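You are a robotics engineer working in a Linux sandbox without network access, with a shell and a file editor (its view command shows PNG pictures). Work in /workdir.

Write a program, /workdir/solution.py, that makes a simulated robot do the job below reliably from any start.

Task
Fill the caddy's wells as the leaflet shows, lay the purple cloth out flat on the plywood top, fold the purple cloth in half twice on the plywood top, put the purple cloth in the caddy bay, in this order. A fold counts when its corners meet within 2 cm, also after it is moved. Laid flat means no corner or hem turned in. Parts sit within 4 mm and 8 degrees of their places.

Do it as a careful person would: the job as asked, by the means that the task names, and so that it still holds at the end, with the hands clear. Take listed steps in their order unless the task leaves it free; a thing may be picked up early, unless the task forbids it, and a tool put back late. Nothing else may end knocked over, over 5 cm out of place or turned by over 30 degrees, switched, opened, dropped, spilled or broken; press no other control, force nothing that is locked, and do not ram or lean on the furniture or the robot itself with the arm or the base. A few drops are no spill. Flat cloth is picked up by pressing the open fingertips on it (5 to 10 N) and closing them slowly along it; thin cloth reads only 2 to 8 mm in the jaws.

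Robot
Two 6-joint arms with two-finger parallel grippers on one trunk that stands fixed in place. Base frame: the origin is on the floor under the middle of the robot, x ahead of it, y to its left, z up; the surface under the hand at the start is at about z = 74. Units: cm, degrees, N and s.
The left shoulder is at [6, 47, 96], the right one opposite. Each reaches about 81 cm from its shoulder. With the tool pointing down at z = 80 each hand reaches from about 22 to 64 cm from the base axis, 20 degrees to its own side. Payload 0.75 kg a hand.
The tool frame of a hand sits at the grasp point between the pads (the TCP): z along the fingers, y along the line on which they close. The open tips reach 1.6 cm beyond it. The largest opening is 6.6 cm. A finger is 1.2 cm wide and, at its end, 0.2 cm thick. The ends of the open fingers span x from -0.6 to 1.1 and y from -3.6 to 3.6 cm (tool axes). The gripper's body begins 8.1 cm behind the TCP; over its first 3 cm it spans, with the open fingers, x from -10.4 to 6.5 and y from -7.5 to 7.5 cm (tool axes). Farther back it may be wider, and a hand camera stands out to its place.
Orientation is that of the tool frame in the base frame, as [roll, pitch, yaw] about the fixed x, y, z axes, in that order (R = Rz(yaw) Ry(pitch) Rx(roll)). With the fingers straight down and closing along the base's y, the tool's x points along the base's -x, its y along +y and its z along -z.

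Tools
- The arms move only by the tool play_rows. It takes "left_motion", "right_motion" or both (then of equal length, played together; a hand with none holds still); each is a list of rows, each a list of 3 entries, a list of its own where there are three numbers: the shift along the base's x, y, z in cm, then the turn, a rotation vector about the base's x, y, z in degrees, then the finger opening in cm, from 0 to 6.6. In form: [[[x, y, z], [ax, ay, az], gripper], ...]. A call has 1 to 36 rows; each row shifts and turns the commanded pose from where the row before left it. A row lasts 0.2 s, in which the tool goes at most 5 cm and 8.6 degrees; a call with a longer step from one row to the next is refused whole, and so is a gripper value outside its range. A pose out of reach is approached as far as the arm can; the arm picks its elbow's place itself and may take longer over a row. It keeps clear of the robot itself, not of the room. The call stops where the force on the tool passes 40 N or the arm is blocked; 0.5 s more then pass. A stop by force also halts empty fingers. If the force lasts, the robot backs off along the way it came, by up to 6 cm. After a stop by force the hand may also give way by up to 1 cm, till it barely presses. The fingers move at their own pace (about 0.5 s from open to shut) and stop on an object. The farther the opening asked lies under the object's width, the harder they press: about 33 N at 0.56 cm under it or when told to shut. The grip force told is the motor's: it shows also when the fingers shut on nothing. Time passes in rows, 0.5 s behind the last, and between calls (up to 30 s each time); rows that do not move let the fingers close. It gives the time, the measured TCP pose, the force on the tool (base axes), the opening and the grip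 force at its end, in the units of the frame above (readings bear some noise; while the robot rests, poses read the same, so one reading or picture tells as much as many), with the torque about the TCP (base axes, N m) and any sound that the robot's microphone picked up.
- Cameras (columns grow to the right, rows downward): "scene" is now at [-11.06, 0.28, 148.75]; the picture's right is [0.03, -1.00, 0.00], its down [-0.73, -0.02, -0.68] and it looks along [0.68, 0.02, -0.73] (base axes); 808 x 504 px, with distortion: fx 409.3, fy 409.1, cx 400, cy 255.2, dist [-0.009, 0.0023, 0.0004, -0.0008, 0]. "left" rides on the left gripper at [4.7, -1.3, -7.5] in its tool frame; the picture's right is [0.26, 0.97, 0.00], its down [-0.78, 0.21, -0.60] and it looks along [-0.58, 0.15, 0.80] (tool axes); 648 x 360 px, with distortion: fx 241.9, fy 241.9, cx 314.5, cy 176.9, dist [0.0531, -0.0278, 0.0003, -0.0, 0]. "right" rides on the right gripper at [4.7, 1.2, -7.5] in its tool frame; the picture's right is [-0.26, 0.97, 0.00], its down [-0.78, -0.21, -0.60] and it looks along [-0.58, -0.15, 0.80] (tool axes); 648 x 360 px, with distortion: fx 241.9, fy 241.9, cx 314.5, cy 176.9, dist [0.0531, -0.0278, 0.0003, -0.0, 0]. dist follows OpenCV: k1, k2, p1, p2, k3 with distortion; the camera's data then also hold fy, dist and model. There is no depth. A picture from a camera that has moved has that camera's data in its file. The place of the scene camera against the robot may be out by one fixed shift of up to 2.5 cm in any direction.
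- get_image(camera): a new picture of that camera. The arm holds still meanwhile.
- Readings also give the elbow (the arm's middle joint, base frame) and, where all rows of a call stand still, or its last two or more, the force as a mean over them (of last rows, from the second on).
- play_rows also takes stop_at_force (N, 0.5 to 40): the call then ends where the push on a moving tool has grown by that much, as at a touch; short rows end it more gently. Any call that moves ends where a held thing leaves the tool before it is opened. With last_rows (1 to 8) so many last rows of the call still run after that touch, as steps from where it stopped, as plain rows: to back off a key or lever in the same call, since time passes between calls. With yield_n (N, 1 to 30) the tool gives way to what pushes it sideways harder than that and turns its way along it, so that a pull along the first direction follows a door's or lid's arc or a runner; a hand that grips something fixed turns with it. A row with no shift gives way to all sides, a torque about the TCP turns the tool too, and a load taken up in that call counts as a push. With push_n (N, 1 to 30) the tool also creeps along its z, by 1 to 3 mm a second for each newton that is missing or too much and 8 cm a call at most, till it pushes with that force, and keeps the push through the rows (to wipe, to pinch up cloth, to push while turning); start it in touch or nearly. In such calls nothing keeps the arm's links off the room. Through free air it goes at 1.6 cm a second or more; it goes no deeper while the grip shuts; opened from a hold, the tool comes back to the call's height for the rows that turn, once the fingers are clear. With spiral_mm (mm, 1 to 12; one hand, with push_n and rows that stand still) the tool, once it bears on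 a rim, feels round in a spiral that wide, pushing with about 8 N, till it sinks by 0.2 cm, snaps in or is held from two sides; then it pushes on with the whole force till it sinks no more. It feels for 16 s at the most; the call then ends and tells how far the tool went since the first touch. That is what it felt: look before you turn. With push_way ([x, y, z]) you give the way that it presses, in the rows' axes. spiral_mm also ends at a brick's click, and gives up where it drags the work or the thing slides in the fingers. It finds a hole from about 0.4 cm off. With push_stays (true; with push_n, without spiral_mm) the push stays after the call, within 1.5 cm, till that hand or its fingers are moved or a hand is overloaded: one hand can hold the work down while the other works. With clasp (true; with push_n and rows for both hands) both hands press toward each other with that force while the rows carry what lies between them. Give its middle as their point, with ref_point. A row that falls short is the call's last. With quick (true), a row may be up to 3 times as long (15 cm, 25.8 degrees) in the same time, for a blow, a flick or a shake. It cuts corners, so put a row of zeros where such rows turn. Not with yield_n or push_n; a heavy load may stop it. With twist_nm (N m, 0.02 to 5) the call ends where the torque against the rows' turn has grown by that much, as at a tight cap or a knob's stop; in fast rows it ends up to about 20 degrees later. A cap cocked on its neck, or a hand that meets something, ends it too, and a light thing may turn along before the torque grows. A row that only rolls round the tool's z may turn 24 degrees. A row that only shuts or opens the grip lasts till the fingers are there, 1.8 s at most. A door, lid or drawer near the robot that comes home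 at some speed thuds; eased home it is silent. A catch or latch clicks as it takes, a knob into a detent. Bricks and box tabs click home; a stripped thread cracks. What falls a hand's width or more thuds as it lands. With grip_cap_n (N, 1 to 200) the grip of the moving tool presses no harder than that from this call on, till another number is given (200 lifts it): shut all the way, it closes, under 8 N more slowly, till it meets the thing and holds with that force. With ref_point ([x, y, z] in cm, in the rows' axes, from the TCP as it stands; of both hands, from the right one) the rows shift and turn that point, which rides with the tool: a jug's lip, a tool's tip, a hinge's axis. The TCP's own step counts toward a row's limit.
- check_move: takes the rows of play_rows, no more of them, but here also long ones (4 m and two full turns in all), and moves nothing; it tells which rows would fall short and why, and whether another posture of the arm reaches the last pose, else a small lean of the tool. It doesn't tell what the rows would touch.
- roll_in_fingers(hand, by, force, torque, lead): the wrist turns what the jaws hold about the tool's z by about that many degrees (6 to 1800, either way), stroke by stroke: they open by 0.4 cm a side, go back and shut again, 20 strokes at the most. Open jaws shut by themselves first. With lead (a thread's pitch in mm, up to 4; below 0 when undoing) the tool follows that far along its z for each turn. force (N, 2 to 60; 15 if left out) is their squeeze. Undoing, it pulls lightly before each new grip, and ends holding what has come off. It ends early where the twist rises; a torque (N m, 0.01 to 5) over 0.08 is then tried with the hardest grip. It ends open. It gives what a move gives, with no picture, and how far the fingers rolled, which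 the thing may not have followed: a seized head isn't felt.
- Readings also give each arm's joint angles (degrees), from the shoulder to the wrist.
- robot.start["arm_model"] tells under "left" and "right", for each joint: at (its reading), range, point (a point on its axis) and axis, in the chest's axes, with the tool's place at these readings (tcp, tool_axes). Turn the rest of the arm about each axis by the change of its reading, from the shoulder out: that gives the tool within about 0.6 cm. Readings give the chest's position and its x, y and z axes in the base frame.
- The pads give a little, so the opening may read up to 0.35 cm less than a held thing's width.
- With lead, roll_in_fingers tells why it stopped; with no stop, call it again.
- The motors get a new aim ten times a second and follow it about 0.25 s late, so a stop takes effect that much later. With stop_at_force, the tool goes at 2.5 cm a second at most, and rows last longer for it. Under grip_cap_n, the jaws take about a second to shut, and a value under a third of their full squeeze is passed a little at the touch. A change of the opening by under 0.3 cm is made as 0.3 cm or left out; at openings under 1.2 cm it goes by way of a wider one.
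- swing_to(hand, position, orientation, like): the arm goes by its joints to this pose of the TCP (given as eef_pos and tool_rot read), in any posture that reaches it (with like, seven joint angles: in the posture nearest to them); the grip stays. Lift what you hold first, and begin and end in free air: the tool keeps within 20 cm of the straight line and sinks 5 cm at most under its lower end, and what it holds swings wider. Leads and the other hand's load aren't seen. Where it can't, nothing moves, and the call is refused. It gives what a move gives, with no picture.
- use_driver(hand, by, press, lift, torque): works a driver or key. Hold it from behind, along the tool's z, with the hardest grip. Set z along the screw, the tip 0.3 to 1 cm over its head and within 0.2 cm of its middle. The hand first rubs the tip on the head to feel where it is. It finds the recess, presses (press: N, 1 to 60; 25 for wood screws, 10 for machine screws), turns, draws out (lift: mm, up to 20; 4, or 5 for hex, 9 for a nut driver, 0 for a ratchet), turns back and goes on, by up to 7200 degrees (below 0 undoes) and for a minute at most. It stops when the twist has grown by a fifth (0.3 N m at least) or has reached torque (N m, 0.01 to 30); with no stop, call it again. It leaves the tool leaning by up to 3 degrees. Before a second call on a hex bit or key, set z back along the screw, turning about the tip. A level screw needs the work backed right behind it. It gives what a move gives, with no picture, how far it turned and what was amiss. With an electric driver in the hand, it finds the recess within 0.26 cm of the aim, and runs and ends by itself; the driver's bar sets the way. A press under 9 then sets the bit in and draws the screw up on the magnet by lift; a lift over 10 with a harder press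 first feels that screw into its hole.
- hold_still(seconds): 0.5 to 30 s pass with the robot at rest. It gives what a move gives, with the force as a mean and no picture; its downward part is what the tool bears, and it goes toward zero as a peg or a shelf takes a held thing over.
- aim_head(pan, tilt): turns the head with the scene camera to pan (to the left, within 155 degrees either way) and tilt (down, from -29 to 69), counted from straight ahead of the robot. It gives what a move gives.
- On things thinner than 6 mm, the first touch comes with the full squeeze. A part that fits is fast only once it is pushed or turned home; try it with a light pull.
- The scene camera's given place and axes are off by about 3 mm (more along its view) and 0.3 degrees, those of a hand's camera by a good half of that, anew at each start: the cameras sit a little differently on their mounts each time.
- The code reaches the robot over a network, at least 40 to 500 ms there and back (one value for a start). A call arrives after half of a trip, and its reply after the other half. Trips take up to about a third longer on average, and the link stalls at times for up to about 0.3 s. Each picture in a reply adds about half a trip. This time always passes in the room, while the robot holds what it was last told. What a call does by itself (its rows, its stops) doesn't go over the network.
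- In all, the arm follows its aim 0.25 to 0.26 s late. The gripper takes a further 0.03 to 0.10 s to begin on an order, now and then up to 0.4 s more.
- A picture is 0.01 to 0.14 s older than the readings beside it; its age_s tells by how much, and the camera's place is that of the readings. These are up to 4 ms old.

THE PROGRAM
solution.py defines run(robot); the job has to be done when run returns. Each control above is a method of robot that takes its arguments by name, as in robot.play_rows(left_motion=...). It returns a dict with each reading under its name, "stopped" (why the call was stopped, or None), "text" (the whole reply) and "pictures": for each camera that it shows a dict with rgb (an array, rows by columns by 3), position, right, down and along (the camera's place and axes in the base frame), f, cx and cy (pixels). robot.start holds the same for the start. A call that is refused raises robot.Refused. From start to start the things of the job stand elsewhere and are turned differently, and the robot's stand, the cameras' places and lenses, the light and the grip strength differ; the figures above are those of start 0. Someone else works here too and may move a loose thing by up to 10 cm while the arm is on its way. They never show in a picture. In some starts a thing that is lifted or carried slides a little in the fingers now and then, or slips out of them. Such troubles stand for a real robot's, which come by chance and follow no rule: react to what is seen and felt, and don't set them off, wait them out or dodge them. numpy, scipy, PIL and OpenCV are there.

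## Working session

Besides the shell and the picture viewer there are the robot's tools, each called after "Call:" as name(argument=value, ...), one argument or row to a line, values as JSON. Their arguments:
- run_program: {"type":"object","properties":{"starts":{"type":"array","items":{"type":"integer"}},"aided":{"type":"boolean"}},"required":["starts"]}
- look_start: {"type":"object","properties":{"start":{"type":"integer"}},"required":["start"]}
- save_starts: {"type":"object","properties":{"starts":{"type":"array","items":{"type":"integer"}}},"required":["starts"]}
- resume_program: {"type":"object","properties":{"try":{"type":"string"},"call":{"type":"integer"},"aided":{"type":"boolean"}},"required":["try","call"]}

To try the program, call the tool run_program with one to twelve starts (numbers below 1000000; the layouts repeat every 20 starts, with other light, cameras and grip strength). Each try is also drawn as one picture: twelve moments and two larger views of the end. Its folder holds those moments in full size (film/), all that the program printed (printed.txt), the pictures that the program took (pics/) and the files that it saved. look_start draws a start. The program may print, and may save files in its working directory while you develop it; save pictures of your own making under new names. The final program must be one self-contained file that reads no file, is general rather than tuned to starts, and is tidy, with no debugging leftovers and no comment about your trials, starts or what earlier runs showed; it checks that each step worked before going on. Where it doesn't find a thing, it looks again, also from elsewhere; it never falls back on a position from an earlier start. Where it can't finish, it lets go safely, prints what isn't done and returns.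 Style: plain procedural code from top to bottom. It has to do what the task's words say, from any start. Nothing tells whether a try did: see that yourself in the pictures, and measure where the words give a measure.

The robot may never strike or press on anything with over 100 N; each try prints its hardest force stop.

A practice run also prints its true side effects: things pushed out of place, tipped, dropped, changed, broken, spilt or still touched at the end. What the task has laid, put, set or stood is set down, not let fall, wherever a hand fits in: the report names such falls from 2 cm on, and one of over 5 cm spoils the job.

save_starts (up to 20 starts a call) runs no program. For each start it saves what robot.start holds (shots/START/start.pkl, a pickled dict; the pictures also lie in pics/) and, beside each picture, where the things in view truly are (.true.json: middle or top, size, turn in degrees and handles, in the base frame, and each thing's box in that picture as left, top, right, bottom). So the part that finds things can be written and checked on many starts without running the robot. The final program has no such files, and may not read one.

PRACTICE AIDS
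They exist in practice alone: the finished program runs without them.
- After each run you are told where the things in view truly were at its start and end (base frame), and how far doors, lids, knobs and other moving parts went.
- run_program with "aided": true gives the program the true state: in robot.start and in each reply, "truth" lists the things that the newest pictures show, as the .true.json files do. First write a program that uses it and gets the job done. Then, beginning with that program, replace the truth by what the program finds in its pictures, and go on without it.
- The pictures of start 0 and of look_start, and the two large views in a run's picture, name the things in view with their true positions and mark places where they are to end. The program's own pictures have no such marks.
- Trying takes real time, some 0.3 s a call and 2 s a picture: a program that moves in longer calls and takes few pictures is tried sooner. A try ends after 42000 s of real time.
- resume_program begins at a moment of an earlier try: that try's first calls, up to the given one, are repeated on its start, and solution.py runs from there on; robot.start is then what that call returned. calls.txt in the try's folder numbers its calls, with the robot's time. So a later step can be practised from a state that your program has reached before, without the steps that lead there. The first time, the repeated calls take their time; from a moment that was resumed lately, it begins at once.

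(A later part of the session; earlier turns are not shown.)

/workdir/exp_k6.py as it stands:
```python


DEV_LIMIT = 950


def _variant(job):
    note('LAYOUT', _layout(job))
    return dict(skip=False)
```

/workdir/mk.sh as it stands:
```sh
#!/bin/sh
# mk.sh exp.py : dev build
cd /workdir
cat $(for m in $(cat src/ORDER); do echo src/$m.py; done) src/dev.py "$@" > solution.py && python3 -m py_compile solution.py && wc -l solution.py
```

```bash
cd /workdir && cat src/fill.py
```

```text
# -------------------------------------------------------- filling the wells

LEAFLET_STEPS = (("tin", "blue", "green"), ("red", "teal"), ("white", "orange"))
SURVEY_VIEWS = (((30.0, -22.0, 106.0), -20), ((30.0, -55.0, 106.0), 25))
PART_GRIP, WELL_DEPTH = 32, CADDY_HEIGHT - BAY_FLOOR
NUDGES = np.array([(0, 0), (0, 0), (0.22, 0), (-0.22, 0), (0, 0.2), (0, -0.2)])


def survey(job):
    """Look over the top with the right hand and the head, and find the caddy and all parts that are not seated."""
    cams = []
    for pos, azimuth in SURVEY_VIEWS:
        cross_to(job, "right", (np.array(pos), tool_rot(azimuth, 4)), FULL_OPEN, rest=1)
        cams.append(hand_look(job, "right"))
    cams.append(scene_look(job))
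    track_caddy(job, cams[-1])
    search_parts(job, cams, [name for name in PARTS if name not in job["seated"]])
    for name, pose in list(job["loose"].items()):
        if np.linalg.norm((pose[0] - well_pose(job, name)[0])[:2]) < 2.5 and not check_well(job, name):
            job["loose"][name] = pose
    note("survey", {name: part_error(job, name, *pose) for name, pose in job["loose"].items()})  # DEV


def with_parts_hidden(job, cam, caddy, load=None):
    """The camera with what the parts cover marked as hidden, if the caddy stands there."""
    hidden = cam["hidden"].copy() if "hidden" in cam else np.zeros(cam["rgb"].shape[:2], np.uint8)
    held = {load[0]: load_pose(job, load)} if load else {}
    for name, pose in (part_poses(dict(job, caddy=caddy)) | held).items():
        blot_part(hidden, cam, name, *pose, 4 if "hand" in cam else 1)
    return dict(cam, hidden=hidden)


def track_caddy(job, cam):
    """Follow the caddy in a scene picture, wherever it has been pushed to. Gives whether it was seen."""
    def fit_from(caddy):
        return fit_caddy(with_parts_hidden(job, cam, caddy), caddy, [1e-3] * 6 + [1, 1, 3], (3, 2, 2))

    _, caddy, _, count, share = fit_from(job["caddy"])
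    if share < 0.7 or count < 80:
        starts = (job["caddy"], nudged_caddy(cam, job["caddy"], 2.4, 1.3), search_caddy(cam, job["table"]))
        _, caddy, _, count, share = max(map(fit_from, starts), key=lambda fit: fit[3] * fit[4])
    note("track caddy", caddy["pos"] - job["caddy"]["pos"], caddy["yaw"], count, share)
    seen = count >= 80 and share > 0.55
    if seen and (np.linalg.norm(caddy["pos"] - job["caddy"]["pos"]) > 0.5 or abs(caddy["yaw"] - job["caddy"]["yaw"]) > 1.5):
        job["caddy"] = caddy
    return seen


def sight_caddy(job, cam, load=None):
    """Follow the caddy in a hand's picture. Gives the camera as it stands against the caddy, or None if that isn't seen."""
    def fit_from(caddy):
        return fit_caddy(with_parts_hidden(job, cam, caddy, load), caddy, [0.15] * 2 + [0.25] + [0.35] * 3 + [0.4, 0.4, 1.0])

    starts = (job["caddy"], nudged_caddy(with_parts_hidden(job, cam, job["caddy"], load), job["caddy"], 1.4, 2.2))
    fits = [fit_from(start) for start in starts]
    fitted, caddy, _, count, share = fits[int(fits[1][3] * fits[1][4] > 1.15 * fits[0][3] * fits[0][4])]
    note("sight", [(f[3], round(f[4], 2)) for f in fits], "caddy moved", caddy["pos"] - job["caddy"]["pos"], caddy["yaw"], "cam", fitted["pos"] - cam["pos"])
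    if count < 35 or share < 0.55:
        return None
    job["caddy"] = caddy
    return fitted


def in_view(cam, name, pos, rot):
    """Whether most of a part at this pose would show in the picture."""
    corners = pos + np.vstack([piece_corners(piece) for piece in PARTS[name]]) @ rot.T
    return np.mean(visible(cam, project(cam, corners)) & ((corners - cam["pos"]) @ cam["axes"][2] > 4)) > 0.85


def neighbours_in_place(job, cam, name):
    """Check the loose parts round this one against the picture; False if one of them is not where it was."""
    for other, pose in list(job["loose"].items()):
        near = other != name and np.linalg.norm(pose[0] - job["loose"][name][0]) < 16
        if near and in_view(behind_others(job, cam, other, pose[0]), other, *pose):
            found = refine_part(job, cam, other, *pose, 1.2)
            if found is None and colour_shares(colour_classes(cam), cam, other, *pose)[1] < 0.5:
                return False
            job["loose"][other] = found or pose
    return True


def approach_part(job, name):
    """Plan a grasp and bring the open hand just short of it, checking the part's place on the way. Gives the plan."""
    for _ in range(3):
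        plan, before = plan_transfer(job, name), job["loose"][name]
        if plan is None:
            return None
        tool = grasp_pose(before, plan["grasp"])
        hover = hover_distance(job, tool, tool[0][2] - 1.6)
        cross_to(job, "right", backed(tool, hover), FULL_OPEN, rest=1)
        cam = hand_look(job, "right")
        pose = refine_part(job, cam, name, *before, 1.8)
        if pose is None or not neighbours_in_place(job, cam, name):
            return None
        job["loose"][name] = pose
        if np.linalg.norm(pose[0] - before[0]) < 1.0 and np.linalg.norm(vec_rot(pose[1] @ before[1].T)) < 10:
            break
    plan["width"] = grasp_width(name, plan["grasp"][0], plan["grasp"][2])
    opening = min(plan["width"] + 2 * PICK_SLACK, FULL_OPEN)
    tool = grasp_pose(pose, plan["grasp"])
    short = next((d for d in np.arange(1.0, hover, 0.5)
                  if part_distance(name, *pose, backed(tool, d)[0] + tool[1] @ TIP) > 0.8), hover)
    for _ in range(3):
        arrive(job, {"right": backed(tool, short)}, 0.3, 2, grips={"right": opening}, step=3.0)
        pose = refine_part(job, hand_look(job, "right"), name, *pose, 0.7)
        if pose is None:
            withdraw(job, "right", [backed(tool, hover)])
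            return None
        job["loose"][name] = pose
        tool = grasp_pose(pose, plan["grasp"])
        if np.linalg.norm((tool_pose(job, "right")[0] - backed(tool, short)[0]) @ tool[1][:, :2]) < 0.35:
            break
    note("approached", name, part_error(job, name, *pose))  # DEV
    return plan


def take_part(job, name, plan):
    """Close the fingers on the part and lift it. Gives the load: the part's name and its pose in the tool's axes."""
    pose = job["loose"][name]
    tool = grasp_pose(pose, plan["grasp"])
    stopped = move(job, "right", [tool], step=1.3, rest=2)
    pos, rot = tool_pose(job, "right")
    note("at grasp", (pos - tool[0]) @ tool[1], job["right"]["force"])
    if not stopped and np.linalg.norm(pos - tool[0]) > 0.35:
        resync(job, ["right"], 0.7)
        move(job, "right", [tool], rest=2)
        pos, rot = tool_pose(job, "right")
        note("at grasp", (pos - tool[0]) @ tool[1], job["right"]["force"])
    if not stopped and np.linalg.norm(pos - tool[0]) < 0.9:
        set_grip(job, "right", 0.0, 2, grip_cap_n=PART_GRIP)
        note("closed", job["right"]["opening"], plan["width"])
        if -0.6 < job["right"]["opening"] - plan["width"] < 0.35:
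            held = grasp_pose((np.zeros(3), np.eye(3)), plan["grasp"])
            load = (name, -held[1].T @ held[0] + (tool[0] - pos) @ rot * [1, 0, 1], held[1].T)
            del job["loose"][name]
            withdraw(job, "right", [raised(tool, 3), raised(tool, CARRY_HEIGHT)], step=3.0)
            return load
        set_grip(job, "right", min(plan["width"] + 2 * PICK_SLACK, FULL_OPEN))
    withdraw(job, "right", [backed(tool, hover_distance(job, tool, tool[0][2] - 1.6))])
    return None


def carrying_pose(load, pose):
    """The tool's pose at which the load has this pose."""
    rot = pose[1] @ load[2].T
    return pose[0] - rot @ load[1], rot


def load_pose(job, load):
    pos, rot = tool_pose(job, "right")
    return pos + rot @ load[1], rot @ load[2]


def measure_load(job, cam, load, knocked=False):
    """The load's pose in the fingers. It is taken to have slid, or swung after a knock, only where the picture clearly says so."""
    name, foot, axes = load
    pos, rot = tool_pose(job, "right")
    ahead = unit(np.cross([0, 1, 0], axes[:, 2]))
    frame = np.stack([ahead, np.cross(axes[:, 2], ahead), axes[:, 2]], 1)
    own = dict(cam, pos=((cam["pos"] - pos) @ rot - foot) @ frame, axes=cam["axes"] @ rot @ frame)
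    pivot = float((PAD - foot) @ axes[:, 2])
    spin = 3.0 if part_symmetry(name) and pivot > PARTS[name][0][2] else 0.3

    def fit_from(slide, swing, doubt):
        spread = [0.13 * doubt, 0.1, 0.18 * doubt, 0.2, 5.0 if swing else 0.25, spin]
        return fit_part(own, name, np.zeros(3), frame.T @ axes, spread, (7, 4, 3, 2), pivot, [0, 0, slide, 0, swing, 0])

    fit = fit_from(0, 0, 1)
    if fit[3] < 0.75:
        other = max((fit_from(slide, swing, 2.5) for slide in (-1.3, -0.9, -0.5, 0, 0.5) for swing in (0, -12, -5, 5, 12)[:1 + 4 * knocked]),
                    key=lambda found: found[3] - 0.006 * np.linalg.norm(vec_rot(found[1] @ axes.T @ frame)))
        note("load slipped?", fit[2:], other[2:], other[0], vec_rot(other[1] @ axes.T @ frame))
        fit = other if other[3] > max(fit[3] + 0.16, 0.6) and other[2] > fit[2] else fit
    note("load", name, fit[0], vec_rot(fit[1] @ axes.T @ frame), fit[2:], part_error(job, name, pos + rot @ (foot + frame @ fit[0]), rot @ frame @ fit[1]))
    return (name, foot + frame @ fit[0], frame @ fit[1]) if fit[2] >= 20 and fit[3] > 0.45 else load


def blended(old, new, apart):
    """The mean of two sightings of a pose, or the new one if they are too far apart to be of the same."""
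    if np.linalg.norm((new[0] - old[0])[:2]) > apart or abs(new[0][2] - old[0][2]) > 2 * apart:
        return new
    return (old[0] + new[0]) / 2, rot_vec(vec_rot(new[1] @ old[1].T) / 2) @ old[1]


def still_held(job, plan):
    return abs(job["right"]["opening"] - plan["width"]) < 0.7


def well_in_view(job, cam, load, plan):
    """The pose that the load is to have in its well, as the arm has to aim for it; None if the caddy isn't seen."""
    fitted = sight_caddy(job, cam, load)
    if fitted is None:
        return None
    pos, rot = well_pose(job, load[0])
    turn = cam["axes"].T @ fitted["axes"]
    rim = cam["pos"] + turn @ (pos + WELL_DEPTH * UP - fitted["pos"])
    return rim - WELL_DEPTH * UP, rot_z(heading(turn @ rot[:, 0]) + plan["turn"])


def carry_to(job, load, goal):
    """Carry the load high up to where the camera has goal in view."""
    above = raised(carrying_pose(load, goal), CARRY_HEIGHT + job["table"] - goal[0][2])
    back = above[1][:, 2] * [1, 1, 0] / above[1][2, 2] * CARRY_HEIGHT
    views = [(above[0] + share * back, above[1]) for share in (1.0, 0.7, 0.4, 0.0)]
    cross_to(job, "right", max(views, key=lambda view: min(0, joint_margin(joints_at(job, "right", *view)))), load=load, rest=2)
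    resync(job, ["right"])


def sink(job, poses):
    """Lower the hand through these poses. Gives by how much it has stayed above the last."""
    move(job, "right", poses, step=0.7, rest=2)
    return tool_pose(job, "right")[0][2] - poses[-1][0][2]


def insert_part(job, load, plan, goal):
    """Bring the load over its well, line it up by the camera and lower it in, feeling round for the well if it is stopped.

    Gives whether it is in, and the load."""
    def tool_at(height):
        return carrying_pose(load, (goal[0] + aside + height * UP, goal[1]))

    across = unit(carrying_pose(load, goal)[1][:, 1] * [1, 1, 0])
    inward = unit((SHOULDER["right"] - goal[0]) * [1, 1, 0])
    aside, misses = 0.05 * inward, 0
    way = [tool_at(CARRY_HEIGHT - BAY_FLOOR)]
    for _ in range(len(NUDGES) + 3):
        entry = tool_at(WELL_DEPTH + 1.0)
        move(job, "right", way + [run_up(job, "right", entry, raised(entry, -2))], step=3.0)
        move(job, "right", [entry], step=1.1, rest=2)
        if not still_held(job, plan):
            break
        cam = hand_look(job, "right")
        resync(job, ["right"])
        load = (load[0], *blended(load[1:], measure_load(job, cam, load, misses > 0)[1:], 0.15))
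        goal = blended(goal, well_in_view(job, cam, load, plan) or goal, 0.25)
        pos, rot = load_pose(job, load)
        miss, skew = pos - goal[0] - aside - WELL_DEPTH * UP, vec_rot(rot @ goal[1].T)
        note("entry", miss, skew, "true", well_error(job, load[0]))
        way = []
        if np.linalg.norm(miss[:2]) > 0.35 or miss[2] < 0.45 or np.linalg.norm(skew[:3 if part_symmetry(load[0]) else 2]) > 2:
            continue
        above = sink(job, [tool_at(WELL_DEPTH + 0.35), tool_at(WELL_DEPTH - 0.75)])
        note("in by 0.8?", above, job["right"]["force"], "true", well_error(job, load[0]))
        if 0.2 < above < 0.5:
            above = sink(job, [tool_at(WELL_DEPTH - 1.3)]) - 0.3
            note("in by 1.3?", above, job["right"]["force"], "true", well_error(job, load[0]))
        if above < 0.45 and still_held(job, plan):
            above = sink(job, [tool_at(0.1)])
            note("down?", above, job["right"]["force"], "true", well_error(job, load[0]))
            if above < 1.2:
                return True, load
        way, misses = [tool_at(WELL_DEPTH + 1.6)], misses + 1
        if misses == len(NUDGES):
            break
        aside = 0.05 * inward + NUDGES[misses] @ np.array([np.cross(UP, across), across])
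    withdraw(job, "right", [tool_at(CARRY_HEIGHT - BAY_FLOOR)])
    return False, load


def set_down(job, load, goal):
    """Set the load down on the top or in the bay."""
    tool = carrying_pose(load, goal)
    move(job, "right", [raised(tool, CARRY_HEIGHT + job["table"] - goal[0][2]), raised(tool, 2.0)], step=3.0, rest=2)
    resync(job, ["right"])
    sink(job, [raised(carrying_pose(measure_load(job, hand_look(job, "right"), load), goal), -0.25)])


def release_part(job, plan):
    """Open the fingers a little and draw back along them."""
    set_grip(job, "right", min(plan["width"] + 2 * PLACE_SLACK, FULL_OPEN))
    tool = aimed_pose(job, "right")
    hover = hover_distance(job, tool, tool[0][2] - 1.6)
    withdraw(job, "right", [backed(tool, 0.3 * hover), backed(tool, hover)])


def is_seated(job, cam, name):
    """Whether the picture shows the part upright and down in its well."""
    fitted = sight_caddy(job, cam) or cam
    pos, rot = well_pose(job, name)
    cam = behind_others(job, dict(cam, pos=fitted["pos"], axes=fitted["axes"]), name, pos)
    count, share = fit_part(cam, name, pos, rot, [0.15, 0.15, 0.25, 1, 1, 1], (5, 3, 2), 1.5, above=pos[2] + WELL_DEPTH + 0.4)[2:]
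    note("seated?", name, count, share, "true", well_error(job, name))
    return count >= 15 and share > 0.62


def check_well(job, name):
    """Look at a part's well from close by, and count the part as seated if it is."""
    pos, rot = well_pose(job, name)
    job["loose"].pop(name, None)
    job["seated"].add(name)
    tools = [tool_rot(heading(pos - SHOULDER["right"]) + swing, tilt) for tilt in (25, 35, 45) for swing in (0, -25, 25)]
    views = [viewing_pose(job, "right", pos + 5 * UP, distance, tool) for distance in (21, 24) for tool in tools]
    cross_to(job, "right", max(views, key=lambda view: min(0, joint_margin(joints_at(job, "right", *view)))
                               + min(0, view[0][2] - job["table"] - CARRY_HEIGHT - 2)), FULL_OPEN, rest=1)
    if not is_seated(job, hand_look(job, "right"), name):
        job["seated"].discard(name)
    return name in job["seated"]


def transfer_part(job, name):
    """One go at a part: into its well, or to the bay for a better grasp. False if things were not as expected."""
    plan = approach_part(job, name)
    origin = job["loose"].get(name)
    load = plan and take_part(job, name, plan)
    if not load:
        return False
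    goal = None
    for _ in range(2 if plan["spot"] is None else 0):
        pos, rot = well_pose(job, name)
        carry_to(job, load, (pos, rot @ rot_z(plan["turn"])))
        if not still_held(job, plan):
            break
        cam = hand_look(job, "right")
        load = measure_load(job, cam, load)
        goal = well_in_view(job, cam, load, plan)
        if goal is None and track_caddy(job, scene_look(job)) and np.linalg.norm(well_pose(job, name)[0] - pos) < 0.5:
            goal = (pos, rot @ rot_z(plan["turn"]))
        if goal:
            break
    inserted, load = insert_part(job, load, plan, goal) if goal else (False, load)
    if inserted:
        job["seated"].add(name)
        release_part(job, plan)
        return is_seated(job, hand_look(job, "right"), name) or check_well(job, name)
    goal = origin if plan["spot"] is None else (plan["spot"], rot_z(plan["turn"]))
    if still_held(job, plan):
        carry_to(job, load, goal)
    if not still_held(job, plan):
        set_grip(job, "right", FULL_OPEN)
        return False
    set_down(job, measure_load(job, hand_look(job, "right"), load, plan["spot"] is None), goal)
    release_part(job, plan)
    job["loose"][name] = goal
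    return True


def fill_wells(job):
    """Put the parts into their wells in the leaflet's order."""
    survey(job)
    for name in [name for step in LEAFLET_STEPS for name in step]:
        for _ in range(5):
            if name in job["seated"]:
                break
            if job["time"] > DEV_LIMIT: return False  # DEV
            if name not in job["loose"] or not transfer_part(job, name):
                survey(job)
    return len(job["seated"]) == len(PARTS)
```

```bash
cd /workdir && ./mk.sh exp_k6.py
```

```text
2927 solution.py
```

Call:
run_program(
  starts=[62,61,67,64,72,66],
  aided=true,
)

```text
start 62: the program ran to its end; ended at 633 s after 355 calls; force stops 0; side effects: none; picture: runs/035_start62/film.png
truly, at the start (base frame, cm): wax tin middle [60.1, -22.1, 76.4], turned 41.0 degrees; pocket lube can middle [63.3, -10.5, 79.6], turned -146.0 degrees; tyre sealant bottle middle [37.9, -22.1, 78.6], turned 34.0 degrees; chrome polish bottle middle [51.4, -28.2, 78.9], turned 168.0 degrees; visor spray bottle middle [44.4, -35.3, 79.0], turned 24.0 degrees; touch-up paint bottle middle [33.4, -30.0, 77.4], turned -111.0 degrees; spare bulb case middle [28.4, -26.4, 76.9], turned 8.0 degrees; purple cloth middle [45.5, 37.0, 76.0], its own corners [[40.5, 36.5, 74.1], [46.9, 29.7, 74.1], [47.5, 31.3, 77.4], [48.8, 49.8, 74.1]], 23% lying open; plywood top top [56.0, 10.0, 74.0], turned -90.0 degrees; caddy bay top [34.6, 0.0, 74.4], turned -90.0 degrees; care kit caddy middle [41.0, 0.0, 75.5], turned -90.0 degrees
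truly, at the end (base frame, cm): wax tin middle [54.0, 6.5, 76.8], turned 130.0 degrees; pocket lube can middle [54.2, -0.7, 80.0], turned -131.0 degrees; tyre sealant bottle middle [54.1, -7.1, 79.0], turned -1.0 degrees; chrome polish bottle middle [51.4, -27.6, 78.9], turned 140.0 degrees; visor spray bottle middle [47.8, 1.0, 79.4], turned 23.0 degrees; touch-up paint bottle middle [48.0, -3.5, 77.8], turned -81.0 degrees; spare bulb case middle [47.7, -8.0, 77.3], turned -91.0 degrees; purple cloth middle [45.5, 37.0, 76.0], its own corners [[40.5, 36.5, 74.1], [46.9, 29.7, 74.1], [47.5, 31.3, 77.4], [48.8, 49.8, 74.1]], 23% lying open; plywood top top [56.0, 10.0, 74.0], turned -90.0 degrees; caddy bay top [34.7, 0.3, 74.4], turned -91.0 degrees
Not done: the cloth is untouched, and these parts are not in their wells: red

start 61: the program ran to its end; ended at 443 s after 293 calls; force stops 0; side effects: none; picture: runs/035_start61/film.png
truly, at the start (base frame, cm): wax tin middle [49.6, -29.5, 76.4], turned -86.0 degrees; pocket lube can middle [69.6, -33.7, 79.6], turned -148.0 degrees; tyre sealant bottle middle [36.4, -26.4, 78.6], turned -109.0 degrees; chrome polish bottle middle [53.6, -41.4, 78.9], turned -84.0 degrees; visor spray bottle middle [41.5, -46.8, 79.0], turned -127.0 degrees; touch-up paint bottle middle [40.9, -34.1, 77.4], turned -115.0 degrees; spare bulb case middle [65.3, -26.2, 76.9], turned -170.0 degrees; purple cloth middle [45.6, 29.3, 76.3], its own corners [[40.9, 27.5, 74.1], [48.2, 20.4, 74.1], [40.1, 25.0, 78.2], [50.5, 41.7, 74.3]], 21% lying open; plywood top top [66.0, 0.0, 74.0], turned -90.0 degrees; caddy bay top [44.6, -10.0, 74.4], turned -90.0 degrees; care kit caddy middle [51.0, -10.0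, 75.5], turned -90.0 degrees
truly, at the end (base frame, cm): wax tin middle [63.9, -3.6, 76.8], turned 4.0 degrees; pocket lube can middle [64.4, -10.7, 80.0], turned -133.0 degrees; tyre sealant bottle middle [64.2, -17.2, 79.0], turned -90.0 degrees; chrome polish bottle middle [57.8, -3.1, 79.3], turned -90.0 degrees; visor spray bottle middle [57.8, -9.1, 79.4], turned -22.0 degrees; touch-up paint bottle middle [57.9, -13.7, 77.8], turned -71.0 degrees; spare bulb case middle [57.8, -18.0, 77.3], turned -90.0 degrees; purple cloth middle [45.6, 29.3, 76.3], its own corners [[40.9, 27.5, 74.1], [48.2, 20.4, 74.1], [40.1, 25.0, 78.2], [50.5, 41.7, 74.3]], 21% lying open; plywood top top [66.0, 0.0, 74.0], turned -90.0 degrees; caddy bay top [44.7, -9.9, 74.4], turned -90.0 degrees
Not done: the cloth is untouched, for the left hand couldn't see the caddy

start 67: the program ran to its end; ended at 357 s after 227 calls; force stops 0; side effects: none; picture: runs/035_start67/film.png
truly, at the start (base frame, cm): wax tin middle [64.3, -21.5, 76.4], turned -116.0 degrees; pocket lube can middle [44.5, -26.3, 79.6], turned 109.0 degrees; tyre sealant bottle middle [23.4, -43.3, 78.6], turned 64.0 degrees; chrome polish bottle middle [44.2, -39.4, 78.9], turned -116.0 degrees; visor spray bottle middle [35.0, -20.8, 79.0], turned -67.0 degrees; touch-up paint bottle middle [36.5, -29.7, 77.4], turned 4.0 degrees; spare bulb case middle [22.9, -28.9, 76.9], turned -113.0 degrees; purple cloth middle [36.8, 22.0, 76.5], its own corners [[32.2, 20.3, 74.1], [37.4, 11.9, 74.1], [31.1, 18.4, 77.7], [40.7, 33.4, 74.1]], 20% lying open; plywood top top [51.0, 5.0, 74.0], turned -90.0 degrees; caddy bay top [29.6, -5.0, 74.4], turned -90.0 degrees; care kit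 caddy middle [36.0, -5.0, 75.5], turned -90.0 degrees; leaflet middle [68.5, 5.8, 87.3], turned -94.0 degrees
truly, at the end (base frame, cm): wax tin middle [48.8, 1.6, 76.8], turned -86.0 degrees; pocket lube can middle [49.3, -5.6, 80.0], turned 122.0 degrees; tyre sealant bottle middle [49.2, -12.2, 79.0], turned 180.0 degrees; chrome polish bottle middle [42.8, 2.0, 79.3], turned -90.0 degrees; visor spray bottle middle [42.8, -4.0, 79.4], turned -171.0 degrees; touch-up paint bottle middle [42.9, -8.8, 77.8], turned 42.0 degrees; spare bulb case middle [42.8, -13.1, 77.3], turned 90.0 degrees; purple cloth middle [36.8, 22.0, 76.5], its own corners [[32.2, 20.3, 74.1], [37.4, 11.9, 74.1], [31.1, 18.4, 77.7], [40.7, 33.4, 74.1]], 20% lying open; plywood top top [51.0, 5.0, 74.0], turned -90.0 degrees; caddy bay top [29.7, -4.9, 74.4], turned -90.0 degrees
Not done: the cloth is untouched, for the left hand couldn't see the caddy

start 64: the program ran to its end; ended at 385 s after 253 calls; force stops 0; side effects: none; picture: runs/035_start64/film.png
truly, at the start (base frame, cm): wax tin middle [48.7, -23.3, 76.4], turned -123.0 degrees; pocket lube can middle [60.2, -28.7, 79.6], turned -139.0 degrees; tyre sealant bottle middle [34.4, -43.0, 78.6], turned -73.0 degrees; chrome polish bottle middle [41.8, -32.4, 78.9], turned 102.0 degrees; visor spray bottle middle [36.8, -23.8, 79.0], turned 19.0 degrees; touch-up paint bottle middle [60.8, -21.6, 77.4], turned 4.0 degrees; spare bulb case middle [42.4, -41.9, 76.9], turned 158.0 degrees; purple cloth middle [45.1, 33.6, 75.9], its own corners [[40.6, 33.2, 74.1], [46.2, 25.1, 74.1], [39.3, 28.9, 77.4], [52.1, 44.9, 74.1]], 22% lying open; plywood top top [61.0, 5.0, 74.0], turned -90.0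 degrees; caddy bay top [39.6, -5.0, 74.4], turned -90.0 degrees; care kit caddy middle [46.0, -5.0, 75.5], turned -90.0 degrees
truly, at the end (base frame, cm): wax tin middle [58.9, 1.5, 76.8], turned -3.0 degrees; pocket lube can middle [59.3, -5.6, 80.0], turned -124.0 degrees; tyre sealant bottle middle [59.2, -12.2, 79.0], turned -90.0 degrees; chrome polish bottle middle [52.8, 2.0, 79.3], turned 90.0 degrees; visor spray bottle middle [52.8, -4.1, 79.4], turned 5.0 degrees; touch-up paint bottle middle [53.0, -8.6, 77.8], turned 34.0 degrees; spare bulb case middle [53.0, -13.0, 77.3], turned 90.0 degrees; purple cloth middle [45.1, 33.6, 75.9], its own corners [[40.6, 33.2, 74.1], [46.2, 25.1, 74.1], [39.3, 28.9, 77.4], [52.1, 44.9, 74.1]], 22% lying open; caddy bay top [39.7, -4.9, 74.4], turned -90.0 degrees
Not done: the cloth is untouched, for the left hand couldn't see the caddy

start 72: the program ran to its end; ended at 369 s after 222 calls; force stops 0; side effects: none; picture: runs/035_start72/film.png
truly, at the start (base frame, cm): wax tin middle [32.9, -47.6, 76.4], turned -18.0 degrees; pocket lube can middle [62.8, -32.0, 79.6], turned -22.0 degrees; tyre sealant bottle middle [39.6, -37.3, 78.6], turned 20.0 degrees; chrome polish bottle middle [47.2, -54.3, 78.9], turned -101.0 degrees; visor spray bottle middle [53.8, -36.8, 79.0], turned 116.0 degrees; touch-up paint bottle middle [52.0, -30.3, 77.4], turned 163.0 degrees; spare bulb case middle [53.5, -50.6, 76.9], turned 64.0 degrees; purple cloth middle [46.9, 21.9, 76.5], its own corners [[42.8, 20.6, 74.1], [48.3, 16.3, 74.1], [42.2, 22.2, 74.1], [49.3, 33.0, 74.1]], 21% lying open; plywood top top [61.0, -5.0, 74.0], turned -90.0 degrees; caddy bay top [39.6, -15.0, 74.4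], turned -90.0 degrees; care kit caddy middle [46.0, -15.0, 75.5], turned -90.0 degrees
truly, at the end (base frame, cm): wax tin middle [58.9, -8.4, 76.8], turned -32.0 degrees; pocket lube can middle [59.2, -15.7, 80.0], turned -4.0 degrees; tyre sealant bottle middle [59.1, -22.2, 79.0], turned 90.0 degrees; chrome polish bottle middle [52.5, -8.2, 79.3], turned -90.0 degrees; visor spray bottle middle [52.9, -14.1, 79.4], turned 41.0 degrees; touch-up paint bottle middle [52.8, -18.7, 77.8], turned -137.0 degrees; spare bulb case middle [52.7, -23.0, 77.3], turned 91.0 degrees; purple cloth middle [46.9, 21.9, 76.5], its own corners [[42.8, 20.6, 74.1], [48.3, 16.3, 74.1], [42.2, 22.2, 74.1], [49.3, 33.0, 74.1]], 21% lying open; plywood top top [61.0, -5.0, 74.0], turned -90.0 degrees; caddy bay top [39.6, -15.0, 74.4], turned -90.0 degrees
Not done: the cloth is untouched, for the left hand couldn't see the caddy

start 66: the program ran to its end; ended at 277 s after 175 calls; force stops 0; side effects: none; picture: runs/035_start66/film.png
truly, at the start (base frame, cm): wax tin middle [41.9, -43.8, 76.4], turned 94.0 degrees; pocket lube can middle [32.0, -47.8, 79.6], turned 12.0 degrees; tyre sealant bottle middle [34.4, -38.2, 78.6], turned -178.0 degrees; chrome polish bottle middle [50.7, -43.6, 78.9], turned 71.0 degrees; visor spray bottle middle [65.9, -35.0, 79.0], turned 144.0 degrees; touch-up paint bottle middle [44.1, -53.9, 77.4], turned 45.0 degrees; spare bulb case middle [50.7, -36.0, 76.9], turned 78.0 degrees; purple cloth middle [42.4, 11.0, 76.1], its own corners [[38.2, 8.9, 74.1], [45.3, 1.6, 74.1], [37.3, 6.4, 77.3], [50.3, 18.9, 74.1]], 21% lying open; plywood top top [61.0, -10.0, 74.0], turned -90.0 degrees; caddy bay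 top [39.6, -20.0, 74.4], turned -90.0 degrees; care kit caddy middle [46.0, -20.0, 75.5], turned -90.0 degrees
truly, at the end (base frame, cm): wax tin middle [58.7, -13.5, 76.8], turned 138.0 degrees; pocket lube can middle [59.0, -20.7, 80.0], turned 67.0 degrees; tyre sealant bottle middle [59.0, -27.3, 79.0], turned -91.0 degrees; chrome polish bottle middle [52.5, -13.3, 79.3], turned 90.0 degrees; visor spray bottle middle [52.7, -19.1, 79.4], turned -171.0 degrees; touch-up paint bottle middle [52.7, -23.8, 77.8], turned 134.0 degrees; spare bulb case middle [52.7, -28.2, 77.3], turned 91.0 degrees; purple cloth middle [42.4, 11.0, 76.1], its own corners [[38.2, 8.9, 74.1], [45.3, 1.6, 74.1], [37.3, 6.4, 77.3], [50.3, 18.9, 74.1]], 21% lying open; plywood top top [61.0, -10.0, 74.0], turned -90.0 degrees; caddy bay top [39.5, -20.0, 74.4], turned -90.0 degrees
Not done: the cloth is untouched, for the left hand couldn't see the caddy
```

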